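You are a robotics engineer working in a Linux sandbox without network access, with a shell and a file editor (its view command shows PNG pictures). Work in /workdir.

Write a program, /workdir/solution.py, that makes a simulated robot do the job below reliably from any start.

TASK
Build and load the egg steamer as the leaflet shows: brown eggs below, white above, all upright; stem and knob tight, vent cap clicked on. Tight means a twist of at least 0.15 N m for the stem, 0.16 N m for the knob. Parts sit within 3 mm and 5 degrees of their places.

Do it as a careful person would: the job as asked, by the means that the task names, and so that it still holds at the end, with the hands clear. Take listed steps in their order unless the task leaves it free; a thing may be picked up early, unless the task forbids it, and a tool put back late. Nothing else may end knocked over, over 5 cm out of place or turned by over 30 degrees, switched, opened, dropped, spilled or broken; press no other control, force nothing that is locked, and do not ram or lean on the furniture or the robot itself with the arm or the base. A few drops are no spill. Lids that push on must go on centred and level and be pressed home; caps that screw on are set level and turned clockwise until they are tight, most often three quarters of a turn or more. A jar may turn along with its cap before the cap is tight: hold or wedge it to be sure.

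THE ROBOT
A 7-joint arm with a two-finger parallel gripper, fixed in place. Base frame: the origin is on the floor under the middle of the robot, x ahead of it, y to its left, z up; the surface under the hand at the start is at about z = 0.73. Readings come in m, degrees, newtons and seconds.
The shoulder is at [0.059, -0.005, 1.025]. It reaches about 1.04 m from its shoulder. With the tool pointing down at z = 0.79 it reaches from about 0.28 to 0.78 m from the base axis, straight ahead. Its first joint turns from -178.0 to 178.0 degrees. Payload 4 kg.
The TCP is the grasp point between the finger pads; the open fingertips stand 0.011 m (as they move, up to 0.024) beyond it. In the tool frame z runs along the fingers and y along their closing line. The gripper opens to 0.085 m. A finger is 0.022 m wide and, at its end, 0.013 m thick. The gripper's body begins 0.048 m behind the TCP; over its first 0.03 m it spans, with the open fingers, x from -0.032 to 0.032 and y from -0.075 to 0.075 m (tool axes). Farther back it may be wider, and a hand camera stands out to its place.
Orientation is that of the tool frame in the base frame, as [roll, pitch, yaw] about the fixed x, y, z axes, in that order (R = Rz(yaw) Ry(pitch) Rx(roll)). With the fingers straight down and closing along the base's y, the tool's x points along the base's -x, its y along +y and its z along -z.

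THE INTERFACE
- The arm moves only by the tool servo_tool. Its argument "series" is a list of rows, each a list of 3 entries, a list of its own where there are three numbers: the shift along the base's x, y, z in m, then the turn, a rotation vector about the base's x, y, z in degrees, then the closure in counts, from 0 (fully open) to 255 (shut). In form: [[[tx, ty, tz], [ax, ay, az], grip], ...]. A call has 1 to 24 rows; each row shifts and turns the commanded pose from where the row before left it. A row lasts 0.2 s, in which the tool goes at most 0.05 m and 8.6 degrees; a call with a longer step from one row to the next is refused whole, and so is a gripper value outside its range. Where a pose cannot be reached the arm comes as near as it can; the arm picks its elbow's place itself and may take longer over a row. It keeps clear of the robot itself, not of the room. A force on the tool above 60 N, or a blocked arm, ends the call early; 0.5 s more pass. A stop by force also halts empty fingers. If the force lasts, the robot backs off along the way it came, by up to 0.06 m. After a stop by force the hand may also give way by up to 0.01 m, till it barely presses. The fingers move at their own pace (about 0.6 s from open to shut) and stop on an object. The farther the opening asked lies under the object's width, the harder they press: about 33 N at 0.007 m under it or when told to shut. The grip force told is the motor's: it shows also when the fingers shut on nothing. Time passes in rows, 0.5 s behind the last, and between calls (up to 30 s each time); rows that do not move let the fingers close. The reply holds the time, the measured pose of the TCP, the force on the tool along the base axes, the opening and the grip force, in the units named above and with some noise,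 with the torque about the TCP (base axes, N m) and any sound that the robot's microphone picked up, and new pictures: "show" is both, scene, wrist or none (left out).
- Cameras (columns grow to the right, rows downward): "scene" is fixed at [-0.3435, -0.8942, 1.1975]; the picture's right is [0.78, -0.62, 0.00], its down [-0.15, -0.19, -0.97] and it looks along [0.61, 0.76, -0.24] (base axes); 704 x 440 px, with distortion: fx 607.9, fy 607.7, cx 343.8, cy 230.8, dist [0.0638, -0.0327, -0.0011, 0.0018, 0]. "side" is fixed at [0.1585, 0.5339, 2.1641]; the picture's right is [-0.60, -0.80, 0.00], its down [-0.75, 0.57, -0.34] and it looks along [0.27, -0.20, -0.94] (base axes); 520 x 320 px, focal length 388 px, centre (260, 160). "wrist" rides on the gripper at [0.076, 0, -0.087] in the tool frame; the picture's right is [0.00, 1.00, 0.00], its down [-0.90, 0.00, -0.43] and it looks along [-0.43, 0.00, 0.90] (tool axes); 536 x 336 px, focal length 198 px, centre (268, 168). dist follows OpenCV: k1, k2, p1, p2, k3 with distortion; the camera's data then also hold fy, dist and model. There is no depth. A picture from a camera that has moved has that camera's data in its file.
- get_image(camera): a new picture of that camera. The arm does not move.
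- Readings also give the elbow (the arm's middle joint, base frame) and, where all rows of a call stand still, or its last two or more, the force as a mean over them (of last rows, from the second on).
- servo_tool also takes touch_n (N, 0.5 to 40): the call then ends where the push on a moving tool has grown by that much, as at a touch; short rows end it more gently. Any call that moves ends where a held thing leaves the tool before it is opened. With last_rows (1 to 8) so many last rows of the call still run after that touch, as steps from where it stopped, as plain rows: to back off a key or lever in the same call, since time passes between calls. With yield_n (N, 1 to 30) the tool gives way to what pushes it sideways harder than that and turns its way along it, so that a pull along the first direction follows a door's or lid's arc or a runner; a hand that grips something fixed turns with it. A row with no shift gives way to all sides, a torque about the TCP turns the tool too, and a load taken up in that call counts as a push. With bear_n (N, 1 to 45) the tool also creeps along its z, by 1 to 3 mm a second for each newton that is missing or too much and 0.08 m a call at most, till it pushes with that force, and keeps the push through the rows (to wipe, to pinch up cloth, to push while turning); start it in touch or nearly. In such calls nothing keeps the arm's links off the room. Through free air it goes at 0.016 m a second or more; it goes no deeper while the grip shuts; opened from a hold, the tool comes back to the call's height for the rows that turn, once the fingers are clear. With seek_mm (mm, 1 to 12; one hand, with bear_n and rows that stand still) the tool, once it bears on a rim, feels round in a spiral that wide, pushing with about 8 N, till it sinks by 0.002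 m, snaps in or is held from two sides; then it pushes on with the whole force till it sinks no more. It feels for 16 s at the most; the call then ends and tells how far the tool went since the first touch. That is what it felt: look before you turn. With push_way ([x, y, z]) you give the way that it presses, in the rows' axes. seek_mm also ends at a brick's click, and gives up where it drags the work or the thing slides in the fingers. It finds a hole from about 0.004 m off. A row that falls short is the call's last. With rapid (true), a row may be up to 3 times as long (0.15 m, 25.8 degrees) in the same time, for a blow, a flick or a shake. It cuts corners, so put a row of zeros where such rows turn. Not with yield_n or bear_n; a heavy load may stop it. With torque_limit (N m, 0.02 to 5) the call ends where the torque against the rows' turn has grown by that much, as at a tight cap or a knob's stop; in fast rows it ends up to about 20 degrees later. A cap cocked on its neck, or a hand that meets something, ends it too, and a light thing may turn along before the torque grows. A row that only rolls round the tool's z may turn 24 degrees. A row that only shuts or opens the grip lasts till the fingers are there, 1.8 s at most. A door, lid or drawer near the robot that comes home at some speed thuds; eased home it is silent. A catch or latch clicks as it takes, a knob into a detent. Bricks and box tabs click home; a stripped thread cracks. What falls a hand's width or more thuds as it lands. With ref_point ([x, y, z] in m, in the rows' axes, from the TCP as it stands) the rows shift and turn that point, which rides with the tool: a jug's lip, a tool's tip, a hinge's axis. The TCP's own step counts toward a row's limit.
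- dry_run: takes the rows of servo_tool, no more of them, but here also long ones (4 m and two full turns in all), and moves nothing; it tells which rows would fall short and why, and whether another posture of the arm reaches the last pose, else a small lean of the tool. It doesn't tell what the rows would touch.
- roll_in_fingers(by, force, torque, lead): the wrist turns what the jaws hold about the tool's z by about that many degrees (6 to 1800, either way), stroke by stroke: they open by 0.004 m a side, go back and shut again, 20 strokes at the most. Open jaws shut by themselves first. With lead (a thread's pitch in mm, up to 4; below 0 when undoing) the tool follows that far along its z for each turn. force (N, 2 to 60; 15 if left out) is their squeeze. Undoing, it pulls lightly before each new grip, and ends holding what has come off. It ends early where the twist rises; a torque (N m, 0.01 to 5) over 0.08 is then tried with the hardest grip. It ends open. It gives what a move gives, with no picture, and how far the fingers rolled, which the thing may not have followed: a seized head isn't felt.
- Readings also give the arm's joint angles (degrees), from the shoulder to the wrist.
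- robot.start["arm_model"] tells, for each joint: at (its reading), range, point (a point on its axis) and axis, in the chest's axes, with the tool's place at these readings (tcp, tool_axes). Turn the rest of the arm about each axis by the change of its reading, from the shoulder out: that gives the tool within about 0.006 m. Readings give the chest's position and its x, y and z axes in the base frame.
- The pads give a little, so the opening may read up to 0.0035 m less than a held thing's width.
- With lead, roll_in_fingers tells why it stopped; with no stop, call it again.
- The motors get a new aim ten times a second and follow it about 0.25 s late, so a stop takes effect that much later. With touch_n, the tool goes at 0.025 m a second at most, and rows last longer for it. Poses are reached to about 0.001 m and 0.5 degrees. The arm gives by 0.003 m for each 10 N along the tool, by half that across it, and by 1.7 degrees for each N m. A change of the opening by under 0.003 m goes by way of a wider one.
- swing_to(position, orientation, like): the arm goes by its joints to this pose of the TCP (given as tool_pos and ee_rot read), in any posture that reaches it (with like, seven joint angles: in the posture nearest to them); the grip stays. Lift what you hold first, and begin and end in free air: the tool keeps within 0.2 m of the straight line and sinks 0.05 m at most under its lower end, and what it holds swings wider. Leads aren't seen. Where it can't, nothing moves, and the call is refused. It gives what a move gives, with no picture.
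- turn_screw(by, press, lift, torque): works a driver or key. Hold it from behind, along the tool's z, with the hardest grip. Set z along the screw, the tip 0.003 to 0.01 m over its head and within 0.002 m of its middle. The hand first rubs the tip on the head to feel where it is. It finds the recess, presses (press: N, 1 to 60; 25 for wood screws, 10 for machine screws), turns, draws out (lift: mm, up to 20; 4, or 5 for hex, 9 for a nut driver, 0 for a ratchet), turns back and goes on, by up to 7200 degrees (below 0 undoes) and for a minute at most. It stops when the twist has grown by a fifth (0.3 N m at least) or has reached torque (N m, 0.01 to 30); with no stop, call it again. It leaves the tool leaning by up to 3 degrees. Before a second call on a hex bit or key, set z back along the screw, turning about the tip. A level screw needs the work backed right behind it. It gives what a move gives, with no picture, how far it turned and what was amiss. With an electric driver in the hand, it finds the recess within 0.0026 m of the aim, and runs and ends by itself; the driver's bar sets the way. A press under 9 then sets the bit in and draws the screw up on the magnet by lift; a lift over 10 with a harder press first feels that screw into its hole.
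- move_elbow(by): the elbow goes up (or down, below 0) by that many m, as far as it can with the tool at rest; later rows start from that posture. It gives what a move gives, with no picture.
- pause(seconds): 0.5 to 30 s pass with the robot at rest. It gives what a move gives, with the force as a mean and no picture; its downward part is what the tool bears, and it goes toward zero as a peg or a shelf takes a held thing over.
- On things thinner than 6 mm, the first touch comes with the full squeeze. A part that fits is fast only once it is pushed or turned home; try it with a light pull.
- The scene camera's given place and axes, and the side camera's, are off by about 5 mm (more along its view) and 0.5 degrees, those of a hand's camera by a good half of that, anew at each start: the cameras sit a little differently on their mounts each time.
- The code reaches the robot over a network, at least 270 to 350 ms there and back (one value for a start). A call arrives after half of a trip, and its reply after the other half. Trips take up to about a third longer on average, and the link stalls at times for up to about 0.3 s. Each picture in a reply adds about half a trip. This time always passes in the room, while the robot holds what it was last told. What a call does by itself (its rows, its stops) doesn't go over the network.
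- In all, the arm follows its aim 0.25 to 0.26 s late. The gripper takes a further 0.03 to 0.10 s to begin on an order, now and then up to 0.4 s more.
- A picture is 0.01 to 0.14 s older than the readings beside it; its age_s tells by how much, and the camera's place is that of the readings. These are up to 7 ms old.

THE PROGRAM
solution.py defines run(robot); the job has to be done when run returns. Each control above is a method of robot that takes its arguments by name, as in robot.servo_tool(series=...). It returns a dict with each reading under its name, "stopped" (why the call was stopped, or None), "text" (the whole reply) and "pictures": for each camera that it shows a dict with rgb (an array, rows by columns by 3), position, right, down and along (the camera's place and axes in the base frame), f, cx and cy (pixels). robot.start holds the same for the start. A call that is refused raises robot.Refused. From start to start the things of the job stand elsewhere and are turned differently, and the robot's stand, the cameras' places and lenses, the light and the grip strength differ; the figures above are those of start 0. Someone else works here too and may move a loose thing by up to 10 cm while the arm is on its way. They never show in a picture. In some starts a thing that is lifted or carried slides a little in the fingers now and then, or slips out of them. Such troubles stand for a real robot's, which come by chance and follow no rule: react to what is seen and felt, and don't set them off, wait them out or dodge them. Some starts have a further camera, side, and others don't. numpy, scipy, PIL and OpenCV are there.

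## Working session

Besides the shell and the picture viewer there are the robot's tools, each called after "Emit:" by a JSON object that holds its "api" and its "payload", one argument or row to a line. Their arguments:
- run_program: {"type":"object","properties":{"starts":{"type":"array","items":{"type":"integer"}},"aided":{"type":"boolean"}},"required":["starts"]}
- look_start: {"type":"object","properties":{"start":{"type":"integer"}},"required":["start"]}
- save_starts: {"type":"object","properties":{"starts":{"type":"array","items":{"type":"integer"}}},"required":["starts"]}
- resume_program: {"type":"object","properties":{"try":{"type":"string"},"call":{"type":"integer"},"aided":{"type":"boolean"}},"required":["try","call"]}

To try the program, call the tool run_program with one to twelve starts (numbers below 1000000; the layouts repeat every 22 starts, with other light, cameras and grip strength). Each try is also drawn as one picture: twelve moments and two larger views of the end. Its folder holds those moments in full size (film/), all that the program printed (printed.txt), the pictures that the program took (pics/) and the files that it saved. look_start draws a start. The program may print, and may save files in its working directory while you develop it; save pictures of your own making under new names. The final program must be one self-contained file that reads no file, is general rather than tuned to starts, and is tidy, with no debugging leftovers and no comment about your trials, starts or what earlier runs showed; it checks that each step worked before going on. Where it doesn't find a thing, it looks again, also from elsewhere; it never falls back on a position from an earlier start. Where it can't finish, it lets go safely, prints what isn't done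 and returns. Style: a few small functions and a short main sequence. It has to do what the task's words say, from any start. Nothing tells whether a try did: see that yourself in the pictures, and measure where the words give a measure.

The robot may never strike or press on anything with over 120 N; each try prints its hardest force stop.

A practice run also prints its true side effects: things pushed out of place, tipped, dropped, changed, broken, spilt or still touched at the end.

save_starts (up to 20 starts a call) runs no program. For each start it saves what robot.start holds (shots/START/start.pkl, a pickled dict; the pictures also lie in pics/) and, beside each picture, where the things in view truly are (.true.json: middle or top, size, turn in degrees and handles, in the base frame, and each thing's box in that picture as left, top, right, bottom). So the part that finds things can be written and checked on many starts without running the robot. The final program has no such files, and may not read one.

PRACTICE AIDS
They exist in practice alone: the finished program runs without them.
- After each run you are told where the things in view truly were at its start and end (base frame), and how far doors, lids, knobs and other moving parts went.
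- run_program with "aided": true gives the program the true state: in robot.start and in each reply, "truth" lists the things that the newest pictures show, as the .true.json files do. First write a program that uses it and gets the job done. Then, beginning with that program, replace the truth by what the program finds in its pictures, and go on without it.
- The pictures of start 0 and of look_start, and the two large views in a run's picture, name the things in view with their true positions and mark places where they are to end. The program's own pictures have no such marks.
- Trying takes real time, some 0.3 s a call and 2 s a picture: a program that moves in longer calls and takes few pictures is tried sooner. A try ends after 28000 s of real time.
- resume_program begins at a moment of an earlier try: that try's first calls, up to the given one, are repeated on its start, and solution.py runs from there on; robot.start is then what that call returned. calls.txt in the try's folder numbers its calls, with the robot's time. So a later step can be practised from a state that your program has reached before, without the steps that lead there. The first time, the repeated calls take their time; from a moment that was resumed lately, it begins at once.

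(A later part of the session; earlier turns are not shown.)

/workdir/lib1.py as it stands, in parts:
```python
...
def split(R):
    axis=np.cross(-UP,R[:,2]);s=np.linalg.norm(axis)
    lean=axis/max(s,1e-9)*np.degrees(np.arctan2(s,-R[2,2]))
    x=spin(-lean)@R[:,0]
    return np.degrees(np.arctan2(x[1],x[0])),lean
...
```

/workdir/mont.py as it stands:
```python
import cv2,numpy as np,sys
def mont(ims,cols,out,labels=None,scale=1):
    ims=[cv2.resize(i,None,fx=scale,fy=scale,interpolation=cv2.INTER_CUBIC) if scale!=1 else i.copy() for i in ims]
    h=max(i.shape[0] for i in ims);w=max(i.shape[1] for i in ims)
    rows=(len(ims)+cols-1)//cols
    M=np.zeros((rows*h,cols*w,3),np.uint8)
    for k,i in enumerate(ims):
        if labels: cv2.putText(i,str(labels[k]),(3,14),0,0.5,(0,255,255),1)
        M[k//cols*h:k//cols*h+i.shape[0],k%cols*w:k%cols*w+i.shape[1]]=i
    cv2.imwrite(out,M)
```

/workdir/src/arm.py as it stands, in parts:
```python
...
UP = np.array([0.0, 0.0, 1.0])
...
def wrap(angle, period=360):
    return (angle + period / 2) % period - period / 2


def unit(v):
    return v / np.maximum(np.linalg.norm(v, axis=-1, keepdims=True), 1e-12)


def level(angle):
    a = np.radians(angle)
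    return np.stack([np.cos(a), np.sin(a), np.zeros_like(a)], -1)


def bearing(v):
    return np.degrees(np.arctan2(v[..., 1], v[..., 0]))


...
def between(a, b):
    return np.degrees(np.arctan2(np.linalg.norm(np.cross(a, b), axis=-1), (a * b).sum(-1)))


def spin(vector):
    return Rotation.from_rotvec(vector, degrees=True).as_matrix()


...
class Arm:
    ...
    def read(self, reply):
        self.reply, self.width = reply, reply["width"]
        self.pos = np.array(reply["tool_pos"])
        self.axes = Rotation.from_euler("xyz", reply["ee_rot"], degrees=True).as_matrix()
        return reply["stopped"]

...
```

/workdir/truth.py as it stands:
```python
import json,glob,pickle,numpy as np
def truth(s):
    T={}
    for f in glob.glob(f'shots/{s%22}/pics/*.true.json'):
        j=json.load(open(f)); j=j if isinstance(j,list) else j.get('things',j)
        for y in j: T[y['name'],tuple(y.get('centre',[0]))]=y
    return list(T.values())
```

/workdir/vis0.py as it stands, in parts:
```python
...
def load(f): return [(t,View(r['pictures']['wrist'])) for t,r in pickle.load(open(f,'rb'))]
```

View /workdir/v/a.png

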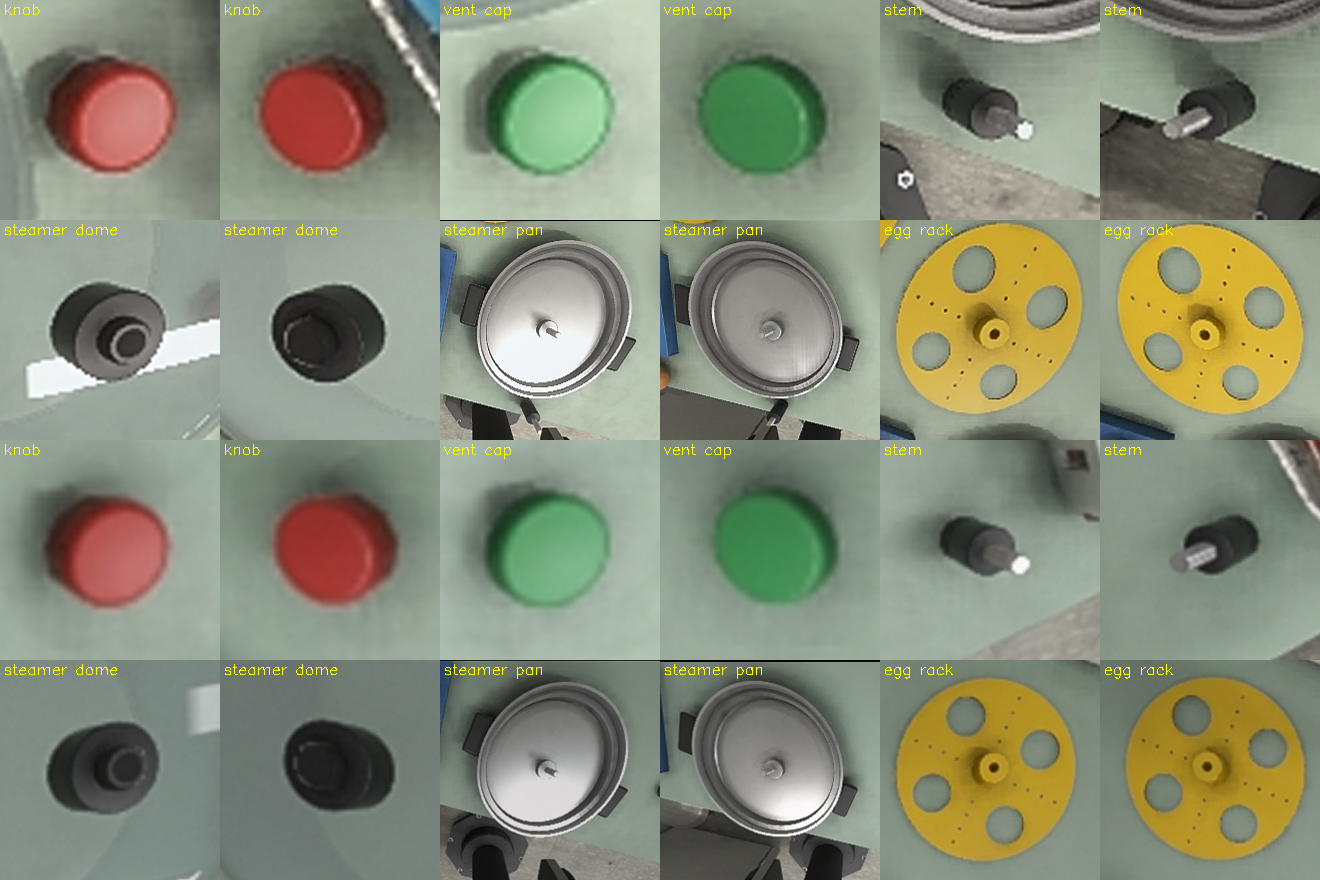

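```bash
cd /workdir && cat > src/shapes.py <<'E'


# ---------------------------------------------------------------- the parts and the hand

def lathe(*profile, at=(0, 0, 0)):
    """Points on a round body, from the (radius, height) pairs of its profile."""
    ring = level(np.arange(0, 360, 7.5))
    return np.vstack([radius * ring + height * UP + at for radius, height in profile])


def box(xs, ys, zs):
    return np.array([[x, y, z] for x in xs for y in ys for z in zs])


def egg_profile(radius=0.0215, below=0.025, above=0.031, taper=0.0):
    angles = np.radians(np.linspace(-90, 90, 25))
    return [(radius * np.cos(a) * (1 - taper * max(np.sin(a), 0) ** 2), np.sin(a) * (above if a > 0 else below)) for a in angles]


@dataclass
class Kind:
    name: str
    colour: str
    count: int
    radius: float       # of the part in that colour
    core: float         # height over the table at which that colour is seen from all sides
    bodies: list        # convex pieces, as points in the part's own frame
    holes: list = ()
    marks: tuple = ()   # what shows the part's turn: colour, radius, height, how many times round


HOLES = [0.0537 * level(angle) + 0.002 * UP for angle in (45.0, 135.0, 225.0, 315.0)]
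PAN = Kind("pan", "steel", 1, 0.099, 0.03,
           [lathe((0.092, 0), (0.0991, 0.0343))] + [box((s * 0.098, s * 0.122), (-0.025, 0.025), (0.022, 0.03)) for s in (1, -1)],
           marks=("black", 0.111, 0.028, 2))
RACK = Kind("rack", "yellow", 2, 0.0837, 0.002, [lathe((0.0837, 0), (0.0837, 0.002))],
            [lathe((0.0182, -0.001), at=hole) for hole in HOLES], ("yellow", 0.0537, 0.002, 4))
STEM = Kind("stem", "black", 1, 0.011, 0.022, [lathe((0.0103, 0), (0.0103, 0.044))])
KNOB = Kind("knob", "red", 1, 0.014, 0.011, [lathe((0.0135, 0), (0.0135, 0.021))])
CAP = Kind("vent cap", "green", 1, 0.015, 0.008, [lathe((0.0145, 0), (0.0145, 0.015))])
DOME = Kind("dome", "black", 1, 0.015, 0.142, [lathe((0.015, 0.13), (0.015, 0.152))])
BROWN = Kind("brown egg", "brown", 4, 0.0215, 0.028, [lathe(*egg_profile())])
WHITE = Kind("white egg", "white", 4, 0.0215, 0.028, [lathe(*egg_profile())])
KINDS = (RACK, PAN, DOME, STEM, KNOB, CAP, BROWN, WHITE)


@dataclass(eq=False)
class Thing:
    kind: Kind
    pos: np.ndarray
    axes: np.ndarray

    def place(self, points):
        return self.pos + points @ self.axes.T


def fingertip(width):
    """How far the fingertips stand beyond the TCP at this opening."""
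    return np.sqrt(0.057**2 - (width / 2 - 0.0052) ** 2) - 0.0325


def hand_pieces(width):
    """The gripper and its camera as convex pieces in the tool's frame."""
    tip, half = fingertip(width), width / 2
    pieces = [box((-0.034, 0.034), (-0.045, 0.045), (-0.052, -0.078))]
    for side in (1, -1):
        pad = box((-0.011, 0.011), (side * half, side * (half + 0.013)), (tip, tip - 0.038))
        knuckle = box((-0.014, 0.014), (side * half, side * (half + 0.03)), (tip - 0.047,))
        root = box((-0.02, 0.02), (side * 0.01, side * (0.06 + width / 5.5)), (-0.06,))
        pieces += [pad, np.vstack([pad[1::2], knuckle, root])]
    return pieces
E
cat > src/vision.py <<'E'


# ---------------------------------------------------------------- seeing

class Camera:
    """What is learnt about the hand camera and the table during the job."""

    def __init__(self):
        self.shift, self.turn = np.zeros(3), np.zeros(3)
        self.table, self.table_colour = 0.73, np.ones(3, np.float32)


class View:
    """One picture of the hand camera."""

    def __init__(self, picture, camera, hidden=()):
        self.camera, self.rgb = camera, picture["rgb"].astype(np.float32)
        self.pos = np.array(picture["position"])
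        self.axes = Rotation.from_matrix(np.array([picture[k] for k in ("right", "down", "along")]).T).as_matrix()
        self.focal, self.centre = picture["f"], np.array([picture["cx"], picture["cy"]]) - 0.5
        self.clear = self.cover(hidden)
        self.sort_colours()

    def project(self, points):
        own = ((points - self.pos) @ self.axes - self.camera.shift) @ spin(self.camera.turn)
        return self.centre + self.focal * own[..., :2] / np.maximum(own[..., 2:], 0.005)

    def cover(self, pieces):
        """1 where the picture is clear of these convex pieces, else 0."""
        clear = np.ones(self.rgb.shape[:2], np.uint8)
        for points in pieces:
            cv2.fillConvexPoly(clear, cv2.convexHull(self.project(points).round().astype(np.int32)), 0)
        return cv2.erode(clear, np.ones((7, 7), np.uint8)).astype(np.float32)

    def sort_colours(self):
        red, green, blue = cv2.split((cv2.GaussianBlur(self.rgb, (0, 0), 0.7) + 4) / (self.camera.table_colour + 4))
        warm, cold = np.log(red / green), np.log(blue / green)
        table = (abs(warm + 0.01) < 0.06) & (abs(cold + 0.02) < 0.08) & (green > 0.45 * np.median(green))
        light = green / (np.median(green[table]) if table.sum() > 3000 else 1.0)
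        grey = (np.hypot(warm - 0.11, cold - 0.07) < 0.11) & (warm + 0.5 * cold > 0.075)
        self.colours = dict(
            table=table & (light > 0.5), yellow=(cold < -0.65) & (warm > 0.1), red=(warm > 0.4) & (cold > -0.15),
            brown=(warm > 0.25) & (warm < 0.8) & (cold < -0.1) & (cold > -0.65), green=(warm < -0.17) & (cold < -0.1),
            black=(light < 0.58) & (np.hypot(warm - 0.05, cold - 0.05) < 0.25), white=grey & (light > 0.9), steel=grey)

    def at(self, image, pixels):
        pixels = np.atleast_3d(pixels.astype(np.float32).T).T if pixels.ndim < 3 else pixels.astype(np.float32)
        return cv2.remap(image.astype(np.float32), pixels[..., 0], pixels[..., 1], cv2.INTER_LINEAR)


def sample(image, pixels):
    """The image's values at an array of pixel places; 0 outside it."""
    grid = pixels.astype(np.float32).reshape(len(pixels), -1, 2)
    values = cv2.remap(image.astype(np.float32, copy=False), grid, None, cv2.INTER_LINEAR)
    return values.reshape(pixels.shape[:-1] + image.shape[2:])


def share(views, colour, points):
    """For each point: the share of the views in which it has this colour, and how many views show it."""
    seen = hits = 0.0
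    for view in views:
        pixels = view.project(points)
        clear = sample(view.clear, pixels)
        seen, hits = seen + clear, hits + clear * sample(view.colours[colour], pixels)
    return hits / np.maximum(seen, 1e-3), seen


def outline(view, thing):
    """Points of the thing's own frame along its outline in this view, with the outward normals in the picture."""
    points, normals = [], []
    for piece, sign in [(p, 1) for p in thing.kind.bodies] + [(p, -1) for p in thing.kind.holes]:
        pixels = view.project(thing.place(piece))
        hull = cv2.convexHull(pixels.astype(np.float32), returnPoints=False)[:, 0]
        hull = np.append(hull, hull[0])
        sides = np.diff(pixels[hull], axis=0)
        ends = np.append(0, np.cumsum(np.linalg.norm(sides, axis=1)))
        marks = np.linspace(0, ends[-1], int(np.clip(ends[-1] / 2, 16, 150)), endpoint=False)
        points.append(np.stack([np.interp(marks, ends, piece[hull, k]) for k in range(3)], 1))
        normals.append(sign * unit(sides[np.searchsorted(ends, marks, "right") - 1, ::-1] * [1, -1]))
    return np.vstack(points), np.vstack(normals)


def find_edges(view, thing, reach):
    """Looks across the thing's outline for the edge of its colour, up to `reach` pixels either way."""
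    points, normals = outline(view, thing)
    pixels = view.project(thing.place(points))
    steps = np.arange(-reach - 2.5, reach + 2.6, 0.5)
    lines = pixels[:, None] + normals[:, None] * steps[:, None]
    shown = sample(view.clear, lines)[:, 3:-3].min(1) > 0.99
    rgb = sample(view.rgb, lines)
    own = sample(view.colours[thing.kind.colour], lines)
    if thing.kind is PAN:
        own = np.maximum(own, sample(view.colours["black"], lines))
    jump = np.linalg.norm(rgb[:, 6:-2] - rgb[:, 2:-6], axis=2)
    inside, outside = np.maximum(own[:, :-8], own[:, 2:-6]), own[:, 8:]
    peaks = (jump[:, 1:-1] > jump[:, :-2]) & (jump[:, 1:-1] >= jump[:, 2:])
    score = peaks * (np.sqrt(jump) * (0.2 + inside) * (1.05 - outside))[:, 1:-1]
    rows, best = np.arange(len(score)), score.argmax(1)
    a, b, c = (jump[rows, best + k] for k in range(3))
    offset = steps[best + 5] + 0.25 * (a - c) / np.minimum(a - 2 * b + c, -1e-6)
    found = shown & (score[rows, best] > 1.5) & (b > 12)
    return points[found], normals[found], (pixels + normals * offset[:, None])[found], shown.sum()


def fit(thing, views, loose, reaches=(5, 3, 2, 1.5), camera=None):
    """Moves the thing onto its edges in the views; returns the share of its visible outline that lies on one.

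    `loose` tells how far it may be off: along x, y, z in m and about them in degrees.
    With `camera`, the camera's mount is fitted too.
    """
    spread = np.append(loose, [0.003] * 3 + [0.4] * 3 if camera else [])
    pos, axes, state = thing.pos, thing.axes, np.zeros(len(spread))
    mount = camera and (camera.shift, camera.turn)

    def misses(state):
        change = state * spread
        thing.pos, thing.axes = pos + change[:3], spin(change[3:6]) @ axes
        if camera:
            camera.shift, camera.turn = mount[0] + change[6:9], mount[1] + change[9:]
        return np.concatenate([((view.project(thing.place(points)) - pixels) * normals).sum(1)
                               for view, (points, normals, pixels, _) in zip(views, edges)])

    for reach in reaches:
        edges = [find_edges(view, thing, reach) for view in views]
        slopes = np.stack([misses(state + step) - misses(state - step) for step in 0.01 * np.eye(len(state))], 1) / 0.02
        for _ in range(4):
            miss = misses(state)
            weighted = slopes.T / (1 + (miss / (0.25 * reach)) ** 2) / 0.8**2
            state = state - np.linalg.solve(weighted @ slopes + np.eye(len(state)), weighted @ miss + state)
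        miss = misses(state)
    return (abs(miss) < 0.8).sum() / max(sum(edge[3] for edge in edges), 20)
E
cat > dev.py <<'E'
import pickle,glob,sys,time
from dataclasses import dataclass
for f in ('arm','shapes','vision'): exec(compile(open(f'src/{f}.py').read(),f'src/{f}.py','exec'))
from mont import mont
from truth import truth
np.set_printoptions(precision=4,suppress=True,linewidth=200)
def pose_of(r): return np.array(r['tool_pos']),Rotation.from_euler('xyz',r['ee_rot'],degrees=True).as_matrix()
def mkview(r,cam):
    p,R=pose_of(r['pose']);v=View(r['pictures']['wrist'],cam,[p+b@R.T for b in hand_pieces(r['pose']['width'])]);v.reply=r;return v
def loadlog(f,cam=None):
    cam=cam or Camera();L=pickle.load(open(f,'rb'))
    V=[]
    for t,r in L:
        v=mkview(r,cam);v.tag=t;V.append(v)
    return cam,V
def table_colour(cam,V,racks):
    S=[]
    for v in V:
        for c in racks:
            px=v.project(lathe((0.1,0),at=np.r_[c[:2],cam.table]));S.append(sample(v.rgb,px)[sample(v.clear,px)>0.99])
    cam.table_colour=np.median(np.vstack(S),0)
    for v in V:v.sort_colours()
def draw(v,things=(),scale=3,edges=True):
    im=cv2.resize(v.rgb[:,:,::-1].astype(np.uint8),None,fx=scale,fy=scale,interpolation=cv2.INTER_CUBIC)
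    for t in things:
        for p in v.project(t.place(outline(v,t)[0])):
            if abs(p).max()<2000: cv2.circle(im,tuple(((p+.5)*scale).astype(int)),1,(255,0,0),-1)
        if edges:
            for p in find_edges(v,t,1.5)[2]: cv2.circle(im,tuple(((p+.5)*scale).astype(int)),1,(0,0,255),-1)
    return im
def crop(v,t,r,size=300,edges=True):
    c=t.place(np.mean(t.kind.bodies[0],0));u=v.project(c);d=((c-v.pos)@v.axes)[2];h=r/d*v.focal;k=size/2/h
    im=cv2.warpAffine(v.rgb[:,:,::-1].astype(np.uint8),np.array([[k,0,size/2-u[0]*k],[0,k,size/2-u[1]*k]]),(size,size),flags=cv2.INTER_CUBIC)
    for P,col in ((v.project(t.place(outline(v,t)[0])),(255,0,0)),(find_edges(v,t,1.5)[2] if edges else [],(0,0,255))):
        for p in P: cv2.circle(im,tuple(((p-u)*k+size/2).round().astype(int)),1,col,-1)
    return im
E
python3 -c "
from dev import *
cam,V=loadlog('runs/006_start18/log.pkl');m=np.load('m18.npy');cam.shift=m[:3];cam.turn=np.degrees(m[3:6])
I=[]
for v in V[:6]:
    v=mkview(v.reply,cam);im=np.clip(v.rgb[:,:,::-1]*1.5,0,255).astype(np.uint8)
    c,_=cv2.findContours((1-v.clear).astype(np.uint8),cv2.RETR_LIST,cv2.CHAIN_APPROX_NONE);cv2.drawContours(im,c,-1,(0,0,255),1);I.append(im[130:])
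cam,V=loadlog('runs/016_start43/log.pkl');table_colour(cam,V,[t['centre'] for t in truth(43) if t['name']=='egg rack']);print(cam.table_colour)
col=dict(table=(120,160,120),steel=(150,150,150),white=(255,255,255),black=(40,40,40),yellow=(0,255,255),red=(0,0,255),brown=(40,100,200),green=(0,200,0))
for i in (2,9,17,20,28,30):
    v=V[i];im=np.zeros(v.rgb.shape,np.uint8);im[:]=(200,0,200)
    for k,c in col.items(): im[v.colours[k]]=c
    I.append(im[:206])
mont(I,3,'v/a.png')
"
```

```text
[130.7539 132.8223 111.9375]
```

View /workdir/v/a.png

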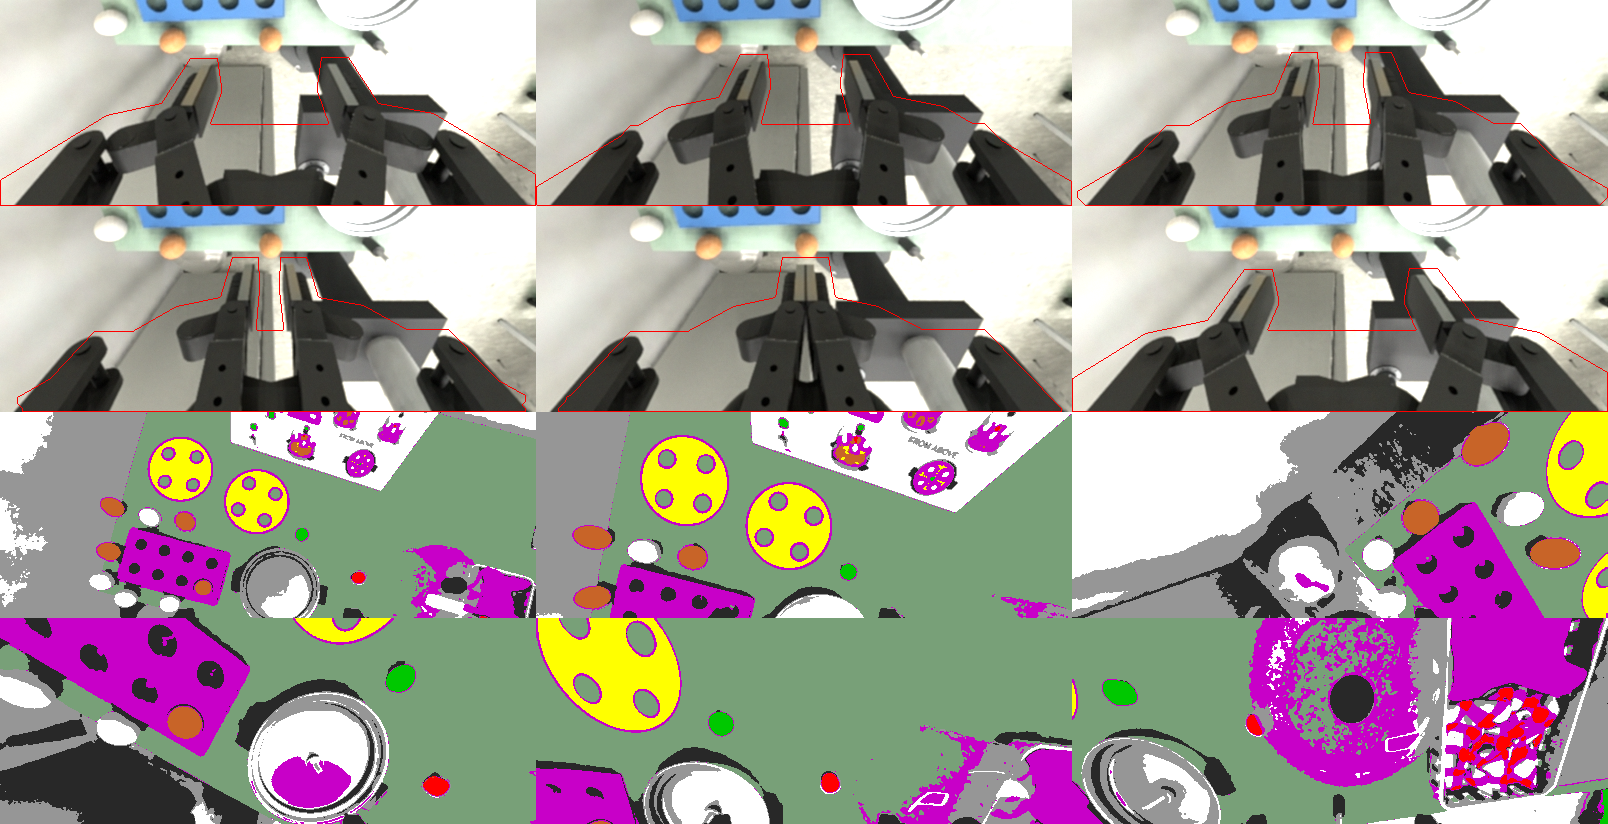

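```bash
cd /workdir && python3 - <<'E'
s=open('src/vision.py').read()
a=s.index("        table = (abs(warm");b=s.index("def sample(")
s=s[:a]+'''        table = (abs(warm + 0.01) < 0.06) & (abs(cold + 0.02) < 0.08) & (green > 0.36)
        light = green / (np.median(green[table]) if table.sum() > 3000 else 1.0)
        grey = (np.hypot(warm - 0.11, cold - 0.07) < 0.11) & (warm + 0.5 * cold > 0.075) | (self.rgb.min(2) > 225)
        colours = dict(
            table=table, steel=grey, white=grey & (light > 0.9), black=(light < 0.33) & (cold < 0.3) | grey & (light < 0.6),
            yellow=(cold < -0.65) & (warm > 0.1), brown=(warm > 0.25) & (warm < 0.8) & (cold < -0.1) & (cold > -0.65),
            red=(warm > 0.35) & (cold > -0.13), green=(warm < -0.15) & (cold < -0.1))
        self.colours = {name: mask.astype(np.uint8) for name, mask in colours.items()}


'''+s[b:]
s+='''

def blobs(kind, views, table, middle, extent):
    """Places within `extent` of `middle` where the views agree on a patch of the kind's colour and size."""
    cell = 0.004
    steps = np.arange(-extent, extent, cell)
    grid = np.stack(np.meshgrid(middle[0] + steps, middle[1] + steps, [table + kind.core], indexing="ij"), -1)[:, :, 0]
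    part, seen = share(views, kind.colour, grid)
    part, seen = part.astype(np.float32), (seen > 0.9).astype(np.float32)
    size = int((kind.radius + 0.024) / cell)
    apart = np.hypot(*np.mgrid[-size:size + 1, -size:size + 1]) * cell

    def mean(area):
        area = area.astype(np.float32)
        return cv2.filter2D(part * seen, -1, area) / np.maximum(cv2.filter2D(seen, -1, area), 0.5 * area.sum())

    score = mean(apart < max(0.7 * kind.radius, kind.radius - 0.005)) - mean(abs(apart - kind.radius - 0.016) < 0.006)
    peaks = (score > 0.3) & (score >= cv2.dilate(score, (apart < kind.radius + 0.01).astype(np.uint8)))
    return grid[peaks][np.argsort(-score[peaks])][:kind.count + 4]


def turn_by_marks(kind, views, foot):
    colour, radius, height, times = kind.marks
    angles = np.arange(0.0, 360.0, 3.0)
    part, seen = share(views, colour, foot + radius * level(angles) + height * UP)
    wave = ((part - np.average(part, weights=seen + 1e-6)) * (seen > 0.9) * np.exp(1j * times * np.radians(angles))).sum()
    return np.degrees(np.angle(wave)) / times


def examine(kind, views, spot):
    """The thing of this kind that best explains the patch at `spot`, and how well it does."""
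    views = [view for view in views if sample(view.clear, view.project(spot + lathe((kind.radius, 0)))).mean() > 0.4]
    if not views:
        return None, 0.0
    views = sorted(views, key=lambda view: np.linalg.norm(view.pos - spot))[:5]
    if kind not in EGGS:
        foot = spot - kind.core * UP
        thing = Thing(kind, foot, spin(UP * (turn_by_marks(kind, views, foot) if kind.marks else 0.0)))
        return thing, fit(thing, views, [0.01, 0.01, 0.001, 0, 0, 10 if kind.marks else 0])
    leans = [np.zeros(3)] + [90 * level(angle) for angle in np.arange(0.0, 360.0, 60.0)]
    eggs = [Thing(kind, spot - 0.006 * UP * lean.any(), spin(lean)) for lean in leans]
    fits = [fit(egg, views, [0.01, 0.01, 0.004, 10, 10, 10]) for egg in eggs[:1]]
    if fits[0] < 0.8 or between(eggs[0].axes[:, 2], UP) > 10:
        fits += [fit(egg, views, [0.01, 0.01, 0.004, 20, 20, 20]) for egg in eggs[1:]]
    return eggs[np.argmax(fits)], max(fits)
'''
open('src/vision.py','w').write(s)
s=open('src/shapes.py').read()
s=s.replace("KINDS = (","EGGS = (BROWN, WHITE)\nKINDS = (").replace("@dataclass\nclass Kind","@dataclass(eq=False)\nclass Kind")
s=s.replace("box((-0.034, 0.034), (-0.045, 0.045), (-0.052, -0.078))","box((-0.028, 0.028), (-0.045, 0.045), (-0.066, -0.078))")
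open('src/shapes.py','w').write(s)
E
cat >> dev.py <<'E'
NAME={'rack':'egg rack','pan':'steamer pan','dome':'steamer dome','brown egg':'large egg','white egg':'large egg'}
def trues(s,kind): return [t for t in truth(s) if t['name']==NAME.get(kind.name,kind.name)]
def nearest_true(s,t): return min(trues(s,t.kind),key=lambda x:np.linalg.norm(np.array(x['centre'][:2])-t.pos[:2]))
FILES=sorted(glob.glob('runs/01[56]_*/log.pkl'))
def calibrated(f,verbose=False):
    s=int(f.split('start')[1].split('/')[0]);cam,V=loadlog(f)
    S=[v for v in V if v.tag in('wide','survey')]
    B=blobs(RACK,S,cam.table,[.2,0],.9);table_colour(cam,V,B[:2])
    rack,q=examine(RACK,S,min(B[:2],key=lambda p:np.hypot(*p[:2])))
    C=[v for v in V if v.tag=='cal']
    q2=fit(rack,C+S,[.01,.01,.01,0,0,5],(8,5,3,2,1.5,1.5),cam);cam.table=rack.pos[2]
    if verbose: print(s,len(B),round(q,2),round(q2,2),(cam.shift*1000).round(1),cam.turn.round(2),'rack err',((rack.pos-nearest_true(s,rack)['centre']+.011*UP)*1000).round(1))
    return s,cam,V
E
cat > t1.py <<'E'
from dev import *
for f in FILES:
    t0=time.time();s,cam,V=calibrated(f,True)
E
time python3 t1.py
```

```text
23 2 0.99 0.99 [-0.8  0.6 -1. ] [0.17 0.11 0.14] rack err [-0.7  0.2  2.7]
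22 2 0.81 0.98 [-0.8 -0.5 -4.7] [ 0.    0.32 -0.15] rack err [ 0.7 -0.6  3.4]
24 2 0.97 1.0 [-0.3  0.7 -3.9] [ 0.22 -0.07  0.07] rack err [-0.7 -0.1  2.3]
27 2 0.99 0.99 [-1.   0.6  2.4] [ 0.17 -0.01 -0.22] rack err [ 0.2 -0.4  2. ]
28 2 0.99 1.0 [0.9 0.7 4. ] [-0.23 -0.12  0.07] rack err [-0.3  0.4  2.8]
29 2 0.98 0.99 [ 2.1  0.9 -2.6] [0.04 0.14 0.31] rack err [ 0.6 -0.7  2.9]
32 2 0.68 0.99 [-3.7  1.3  2.6] [-0.09 -0.19  0.08] rack err [-0.  -0.1  2.3]
35 2 0.99 0.99 [ 0.5  2.1 -3.9] [ 0.19 -0.1  -0.24] rack err [ 0.1 -0.4  2.7]
36 2 0.87 0.99 [-2.7 -1.3  3.3] [ 0.22 -0.11  0.02] rack err [-0.6  0.1  1.8]
40 2 0.94 0.96 [ 1.4 -3.3  0.5] [-0.17 -0.17  0.05] rack err [ 0.2 -0.3  2.6]
43 3 0.95 0.99 [-0.8  3.3  4.4] [-0.09  0.16  0.02] rack err [ 0.6 -0.4  2.8]
real	0m41.362s
user	0m39.876s
sys	0m1.876s
```

```bash
cd /workdir && cat > t2.py <<'E'
from dev import *
from scipy.optimize import least_squares
def bundle(cam,items,make,p0,loose,mount=False,iters=(3,2,1.5)):
    "items: list of (thing,views); make(p) sets kind shape"
    p=np.array(p0,float);free=np.nonzero(loose)[0]
    for reach in iters:
        make(p);obs=[]
        for t,Vs in items:
            for v in Vs:
                P,N,E,_=find_edges(v,t,reach)
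                if len(P)<5: continue
                px=v.project(t.place(P));pieces=t.kind.bodies+list(t.kind.holes);sg=np.array([1]*len(t.kind.bodies)+[-1]*len(t.kind.holes))
                d=np.stack([abs((v.project(t.place(b))@(N*g).T).max(0)-(px*N*g).sum(1)) for b,g in zip(pieces,sg)]);which=d.argmin(0)
                obs.append((t,v,N*sg[which][:,None],E,which))
        base=[(t.pos.copy(),t.axes.copy()) for t,_ in items];cams=list({id(v.camera):v.camera for _,Vs in items for v in Vs}.values());m0=[(c.shift,c.turn) for c in cams]
        n=len(p);k=len(free)
        def res(x):
            make(x[:n])
            for i,(t,_) in enumerate(items):
                d=np.zeros(6);d[free]=x[n+i*k:n+i*k+k];t.pos=base[i][0]+d[:3];t.axes=spin(d[3:])@base[i][1]
            if mount:
                for i,c in enumerate(cams):
                    y=x[n+len(items)*k+6*i:][:6];c.shift=m0[i][0]+y[:3];c.turn=m0[i][1]+y[3:]
            out=[]
            for t,v,N,E,which in obs:
                pieces=t.kind.bodies+list(t.kind.holes);r=np.zeros(len(N))
                for j in set(which): m=which==j;r[m]=(v.project(t.place(pieces[j]))@N[m].T).max(0)-(E[m]*N[m]).sum(1)
                out.append(r)
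            return np.concatenate(out)
        s=least_squares(res,np.r_[p,np.zeros(len(items)*k+6*len(cams)*mount)],loss='cauchy',f_scale=0.3,x_scale='jac',diff_step=None,max_nfev=15);res(s.x);p=s.x[:n]
    return p,np.median(abs(s.fun))
def near(V,t,n=8): return sorted([v for v in V if sample(v.clear,v.project(t.place(t.kind.bodies[0]))).mean()>.7],key=lambda v:np.linalg.norm(v.pos-t.pos))[:n]
def mkrack(p):
    RACK.bodies=[lathe((p[0],p[3]),(p[0],p[3]+p[4]))];RACK.holes=[lathe((p[1],p[3]+p[4]/2),at=p[2]*level(a)) for a in (45.,135.,225.,315.)]
if __name__=='__main__':
  for f in FILES[:5]:
    mkrack([.0837,.0182,.0537,0,.002]);s,cam,V=calibrated(f)
    items=[]
    for x in trues(s,RACK):
        t=Thing(RACK,np.r_[x['centre'][:2],.73],spin(UP*x['yaw']));items.append((t,near(V,t,14)))
    p,e=bundle(cam,items,mkrack,[.0837,.0182,.0537,0.002,.002],[1,1,0,0,0,1],True)
    print(s,(p*1000).round(2),e.round(3),(cam.shift*1000).round(1),cam.turn.round(2),[((t.pos-x['centre'])[:2]*1000).round(1) for (t,_),x in zip(items,trues(s,RACK))],V[0].focal)
E
time python3 t2.py
```

```text
23 [84.06 18.38 54.04  3.1  -0.  ] 0.102 [-0.7  0.  -0.7] [0.13 0.1  0.14] [array([-0.4,  0.7]), array([-0.3,  0.3])] 198.3
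22 [83.97 18.41 54.    3.91 -0.  ] 0.104 [-1.  -1.1 -4.4] [-0.05  0.35 -0.15] [array([ 1.1, -0.2]), array([ 0.9, -0.5])] 198.3
24 [84.02 18.36 54.02  2.89  0.  ] 0.105 [-0.1  0.4 -3.7] [ 0.21 -0.09  0.06] [array([-0.3,  0.2]), array([-0.6,  0.1])] 198.3
27 [84.   18.34 54.01  2.92  0.  ] 0.09 [-1.   0.2  2.5] [ 0.13 -0.01 -0.22] [array([ 0.2, -0.2]), array([ 0.2, -0.4])] 198.3
28 [83.99 18.35 53.98  3.46 -0.  ] 0.095 [1.  0.2 4.3] [-0.27 -0.12  0.06] [array([-0.5, -0. ]), array([-0.2,  0.4])] 198.3
real	1m16.770s
user	1m27.367s
sys	0m1.255s
```

```bash
cd /workdir && python3 - <<'E'
s=open('src/shapes.py').read()
s=s.replace("0.0537 * level(angle) + 0.002 * UP","0.054 * level(angle) + 0.003 * UP").replace('''0.0837, 0.002, [lathe((0.0837, 0), (0.0837, 0.002))]''','''0.084, 0.003, [lathe((0.084, 0.003))]''').replace('''lathe((0.0182, -0.001), at=hole) for hole in HOLES], ("yellow", 0.0537, 0.002, 4)''','''lathe((0.0184, 0), at=hole) for hole in HOLES], ("yellow", 0.054, 0.003, 4)''')
open('src/shapes.py','w').write(s)
E
cat > t3.py <<'E'
from t2 import *
D=[calibrated(f,True) for f in FILES[1::2]]
def items_of(kind,n=5,up=0):
    out=[]
    for s,cam,V in D:
        for x in trues(s,kind):
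            if x['tilt']:continue
            c=np.array(x['centre'])
            if kind in EGGS and share(V,kind.colour,c[None])[0][0]<.5:continue
            t=Thing(kind,np.r_[c[:2],(x['foot_top_z'][0] if kind in EGGS else .73)+up],spin(UP*x['yaw']));out.append((t,near(V,t,n)))
    return out
def cyl(kind):
    def make(p): kind.bodies=[lathe((p[0],p[1]),(p[2],p[3]))]
    return make
for kind,p0 in((KNOB,[.0135,0,.0135,.021]),(CAP,[.0145,0,.0145,.015]),(STEM,[.0103,0,.0103,.044]),(DOME,[.015,.13,.015,.152])):
    p,e=bundle(None,items_of(kind,8),cyl(kind),p0,[1,1,0,0,0,0]);print(kind.name,(p*1000).round(2),e.round(3))
def mkpan(p): PAN.bodies=[lathe((p[0],0),(p[1],p[2]))]+[box((s*.098,s*p[3]),(-p[4],p[4]),(p[5],p[6])) for s in(1,-1)]
p,e=bundle(None,items_of(PAN,8),mkpan,[.092,.0991,.0343,.122,.025,.022,.03],[1,1,0,0,0,1]);print((p*1000).round(2),e.round(3))
E
time python3 t3.py
```

```text
22 2 0.82 0.99 [-0.8 -0.7 -4.5] [-0.01  0.32 -0.15] rack err [ 0.8 -0.5  1.2]
27 2 1.0 1.0 [-1.   0.4  2.3] [ 0.16 -0.02 -0.22] rack err [ 0.2 -0.4  0.1]
29 2 1.0 0.99 [ 2.1  0.7 -2.5] [0.04 0.14 0.31] rack err [ 0.7 -0.6  0.8]
35 2 1.0 0.99 [ 0.5  1.7 -3.8] [ 0.16 -0.11 -0.23] rack err [ 0.4 -0.3  0.4]
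40 2 0.97 0.97 [ 1.4 -3.6  0.5] [-0.18 -0.18  0.05] rack err [ 0.3 -0.3  0.6]
knob [13.67  0.95 13.74 19.28] 0.181
vent cap [14.92  1.31 15.37 13.22] 0.162
stem [10.56  1.07 10.54 45.11] 0.142
dome [ 15.54 130.33  15.61 151.99] 0.177
[ 77.61  99.91  34.18 121.55  24.35  20.93  25.65] 0.184
real	0m47.281s
user	0m56.658s
sys	0m2.468s
```

```bash
cd /workdir && python3 - <<'E'
s=open('src/shapes.py').read()
s=s.replace("lathe((0.092, 0), (0.0991, 0.0343))] + [box((s * 0.098, s * 0.122), (-0.025, 0.025), (0.022, 0.03))","lathe((0.08, 0), (0.0999, 0.0342))] + [box((s * 0.098, s * 0.1215), (-0.0244, 0.0244), (0.021, 0.026))").replace('("black", 0.111, 0.028, 2)','("black", 0.111, 0.025, 2)')
s=s.replace("lathe((0.0103, 0), (0.0103, 0.044))","lathe((0.0105, 0.001), (0.0105, 0.045))").replace("lathe((0.0135, 0), (0.0135, 0.021))","lathe((0.0137, 0.001), (0.0137, 0.0195))")
s=s.replace("lathe((0.0145, 0), (0.0145, 0.015))","lathe((0.0151, 0.001), (0.0151, 0.0135))").replace("lathe((0.015, 0.13), (0.015, 0.152))","lathe((0.0156, 0.13), (0.0156, 0.152))")
open('src/shapes.py','w').write(s)
E
cat > t4.py <<'E'
exec(open('t3.py').read().split('def cyl')[0].replace(',True)',')'))
A=np.radians(np.linspace(-90,90,25))
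def two(kind):
    def make(p): kind.bodies=[lathe(*[(p[0]*np.cos(a),p[3]+np.sin(a)*(p[2] if a>0 else p[1])) for a in A])]
    return make
def classic(kind):
    def make(p): kind.bodies=[lathe(*[(np.cos(a)*(p[0]-p[2]*np.sin(a)+p[4]*np.sin(a)**2),p[3]+np.sin(a)*p[1]) for a in A])]
    return make
for kind in EGGS:
    for mk,p0 in((two,[.0215,.025,.031,0]),(classic,[.0215,.028,.002,.003,0])):
        mk(kind)(p0);it=items_of(kind,6,.025)[::2]
        p,e=bundle(None,it,mk(kind),p0,[1,1,0,0,0,0]);print(kind.name,mk.__name__,len(it),(p*1000).round(2),e.round(3))
E
time python3 t4.py
```

```text
brown egg two 10 [21.58 23.6  29.61  1.22] 0.194
brown egg classic 10 [21.45 26.25  2.27  4.76  0.91] 0.192
white egg two 10 [21.63 24.19 29.43  1.58] 0.119
white egg classic 10 [21.52 26.44  1.96  4.68  0.86] 0.119
real	2m3.229s
user	2m11.902s
sys	0m2.041s
```

```bash
cd /workdir && cat > t5.py <<'E'
from t2 import *
A=np.radians(np.linspace(-90,90,25))
def classic(kind):
    def make(p): kind.bodies=[lathe(*[(np.cos(a)*(p[0]-p[2]*np.sin(a)+p[3]*np.sin(a)**2),0.003+np.sin(a)*p[1]) for a in A])]
    return make
I=[]
for f in('runs/015_start23/log.pkl','runs/016_start29/log.pkl'):
    s,cam,V=calibrated(f);x=[x for x in trues(s,WHITE) if x['tilt']][0]
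    classic(WHITE)([.0215,.028,.002,0])
    t,q=examine(WHITE,V,np.r_[x['centre'][:2],.758]);print(x,q,t.pos,t.axes[:,2],between(t.axes[:,2],UP))
    it=[(t,near(V,t,10))]
    p,e=bundle(None,it,classic(WHITE),[.0215,.028,.002,0],[1]*6);print((p*1000).round(2),e,t.pos,between(t.axes[:,2],UP))
    I+=[crop(v,t,.04) for v in it[0][1][:5]]
mont(I,5,'v/a.png')
E
time python3 t5.py
```

```text
{'name': 'large egg', 'centre': [0.444, 0.53, 0.751], 'size': [0.043, 0.043, 0.056], 'yaw': 79.0, 'tilt': 104, 'foot_top_z': [0.72, 0.782], 'box': [203, 190, 229, 211]} 0.8367346938775511 [0.4459 0.5304 0.7526] [-0.9568  0.115  -0.2672] 105.49677825170568
[21.33 27.59  1.47  0.19] 0.1248337923388334 [0.4463 0.5303 0.7522] 101.68617185289314
{'name': 'large egg', 'centre': [0.597, 0.463, 0.751], 'size': [0.043, 0.043, 0.056], 'yaw': -79.0, 'tilt': 93, 'foot_top_z': [0.725, 0.778], 'box': [336, 219, 360, 239]} 1.0 [0.5951 0.4618 0.7523] [ 0.9739  0.2116 -0.0816] 94.67991011510838
[21.16 27.91  1.44  0.07] 0.10544142505716891 [0.595  0.4617 0.7524] 94.90208814554735
real	0m16.675s
user	0m15.522s
sys	0m1.021s
```

View /workdir/v/a.png

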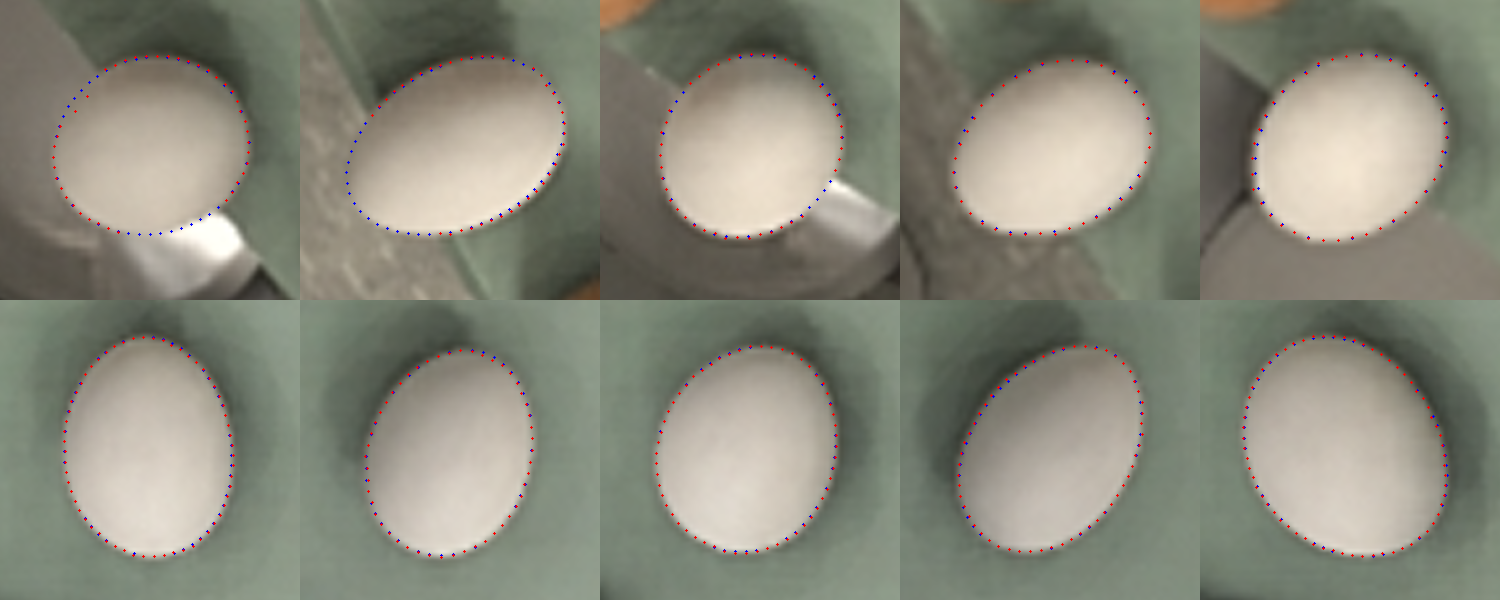

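```bash
cd /workdir && python3 - <<'E'
s=open('src/shapes.py').read()
a=s.index("def egg_profile");b=s.index("@dataclass(eq=False)\nclass Kind")
s=s[:a]+s[b:]
s=s.replace("HOLES = [","""EGG = lathe(*[(np.cos(a) * (0.0214 - 0.0018 * np.sin(a)), 0.0023 + 0.028 * np.sin(a))
              for a in np.radians(np.linspace(-90, 90, 25))])
HOLES = [""").replace("[lathe(*egg_profile())]","[EGG]")
open('src/shapes.py','w').write(s)
s=open('src/vision.py').read()
s=s.replace("    return (abs(miss) < 0.8).sum() / max(","    return np.exp(-(miss / 0.7) ** 2).sum() / max(")
open('src/vision.py','w').write(s)
E
cat > t6.py <<'E'
from dev import *
for f in FILES:
    s,cam,V=calibrated(f);S=[v for v in V if v.tag in('wide','survey')];t0=time.time();out=[]
    for kind in KINDS:
        good=[];bad=[]
        for b in blobs(kind,S,cam.table,[.2,0],.9):
            t,q=examine(kind,S,b)
            if t is None: continue
            x=nearest_true(s,t);e=np.linalg.norm(t.pos[:2]-x['centre'][:2])
            if e<.008: good.append((q,e,abs(between(t.axes[:,2],UP)-x['tilt']) if kind in EGGS else abs(wrap(bearing(t.axes[:,0])-x['yaw'],360/kind.marks[3])) if kind.marks else 0))
            else: bad.append(q)
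        g=np.array(good).reshape(-1,3)
        out.append(f"{kind.name[:5]}{'' if len(g)==kind.count else '!!%d'%len(g)} "+(f"{g[:,0].min():.2f}/{max(bad+[0]):.2f} e{g[:,1].max()*1000:.1f}"+(f" a{g[:,2].max():.0f}" if g[:,2].any() else '') if len(g) else ''))
    print(s,' | '.join(out),'%.0fs'%(time.time()-t0))
E
time python3 t6.py
```

```text
23 rack 0.95/0.00 e0.7 a0 | pan 0.59/0.07 e1.2 a0 | dome 0.89/0.34 e0.6 | stem!!0  | knob!!2 0.87/0.29 e0.9 | vent !!4 0.81/0.00 e1.2 | brown 0.79/0.46 e1.2 a6 | white 0.85/0.44 e1.4 a7 9s
22 rack 0.93/0.00 e1.1 a0 | pan 0.61/0.15 e1.3 a0 | dome 0.91/0.49 e0.7 | stem 0.87/0.28 e1.8 | knob 0.90/0.26 e0.7 | vent !!3 0.80/0.00 e1.3 | brown 0.88/0.40 e0.8 a4 | white 0.76/0.30 e1.2 a5 8s
24 rack 0.95/0.00 e0.5 a0 | pan 0.56/0.11 e0.4 a0 | dome 0.87/0.32 e0.4 | stem!!0  | knob!!3 0.72/0.37 e1.0 | vent !!5 0.76/0.00 e0.8 | brown 0.76/0.35 e1.5 a4 | white 0.70/0.26 e0.7 a5 7s
27 rack 0.95/0.00 e0.4 a0 | pan 0.38/0.11 e0.8 a2 | dome 0.83/0.37 e0.4 | stem!!0  | knob 0.86/0.31 e1.3 | vent  0.66/0.00 e1.2 | brown 0.81/0.38 e0.5 a6 | white 0.70/0.35 e1.2 a5 7s
28 rack 0.95/0.00 e0.5 a0 | pan 0.54/0.06 e0.9 a0 | dome 0.85/0.30 e0.3 | stem 0.86/0.16 e1.4 | knob!!3 0.86/0.24 e0.7 | vent !!4 0.79/0.00 e0.9 | brown 0.78/0.44 e0.9 a3 | white 0.80/0.41 e0.5 a6 7s
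29 rack 0.94/0.00 e1.1 a0 | pan 0.49/0.05 e1.7 a3 | dome 0.87/0.28 e0.6 | stem 0.87/0.33 e1.1 | knob!!3 0.90/0.25 e1.7 | vent !!3 0.77/0.00 e1.5 | brown 0.78/0.33 e0.8 a4 | white 0.71/0.44 e1.9 a8 7s
32 rack 0.95/0.00 e0.4 a0 | pan 0.44/0.16 e0.5 a18 | dome 0.92/0.38 e0.2 | stem 0.89/0.22 e0.5 | knob!!2 0.86/0.29 e0.5 | vent !!4 0.50/0.00 e0.3 | brown 0.85/0.60 e0.8 a5 | white 0.68/0.30 e0.7 a5 7s
35 rack 0.94/0.00 e0.5 a0 | pan 0.52/0.11 e0.3 a0 | dome 0.90/0.32 e0.6 | stem!!0  | knob 0.94/0.18 e0.5 | vent !!3 0.84/0.16 e0.7 | brown 0.76/0.44 e0.3 a4 | white 0.73/0.37 e0.4 a5 7s
36 rack 0.94/0.00 e0.6 a0 | pan 0.49/0.11 e0.1 a0 | dome 0.89/0.35 e1.0 | stem!!0  | knob!!2 0.93/0.26 e0.9 | vent !!2 0.70/0.30 e0.5 | brown 0.82/0.31 e1.8 a3 | white 0.82/0.40 e0.9 a5 6s
40 rack 0.92/0.00 e0.6 a0 | pan 0.57/0.09 e0.6 a0 | dome 0.93/0.37 e0.8 | stem!!0  | knob 0.73/0.30 e0.4 | vent  0.61/0.00 e0.4 | brown 0.75/0.39 e0.7 a5 | white 0.74/0.46 e1.1 a7 7s
43 rack 0.94/0.00 e0.7 a0 | pan 0.64/0.07 e0.3 a0 | dome 0.91/0.49 e0.2 | stem 0.89/0.27 e1.0 | knob 0.89/0.35 e0.7 | vent  0.76/0.00 e0.5 | brown 0.77/0.41 e1.1 a7 | white 0.74/0.35 e0.6 a7 7s
real	2m2.626s
user	2m3.554s
sys	0m3.996s
```

```bash
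cd /workdir && cat > t7.py <<'E'
from dev import *
I=[]
for f in ('runs/016_start32/log.pkl','runs/016_start27/log.pkl'):
    s,cam,V=calibrated(f);x=trues(s,PAN)[0];t=Thing(PAN,np.r_[x['centre'][:2],cam.table],spin(UP*x['yaw']))
    W=[v for v in V if v.tag=='steamer pan'];print(fit(t,W,[.01,.01,.001,0,0,10]),t.pos,bearing(t.axes[:,0]),x)
    I+=[crop(v,t,.14,500) for v in W+[V[9]]]
mont(I,3,'v/a.png')
E
time python3 t7.py
```

```text
0.6184385050441965 [0.4376 0.0798 0.7298] -89.93358784355709 {'name': 'steamer pan', 'centre': [0.438, 0.08, 0.757], 'size': [0.244, 0.196, 0.054], 'yaw': -90.0, 'tilt': 0, 'foot_top_z': [0.73, 0.784], 'box': [260, 235, 381, 298]}
0.6341496464449916 [0.4311 0.0889 0.7298] -90.53445786613443 {'name': 'steamer pan', 'centre': [0.431, 0.089, 0.757], 'size': [0.244, 0.196, 0.054], 'yaw': -91.0, 'tilt': 0, 'foot_top_z': [0.73, 0.784], 'box': [289, 234, 401, 310]}
real	0m8.588s
user	0m8.153s
sys	0m0.773s
```

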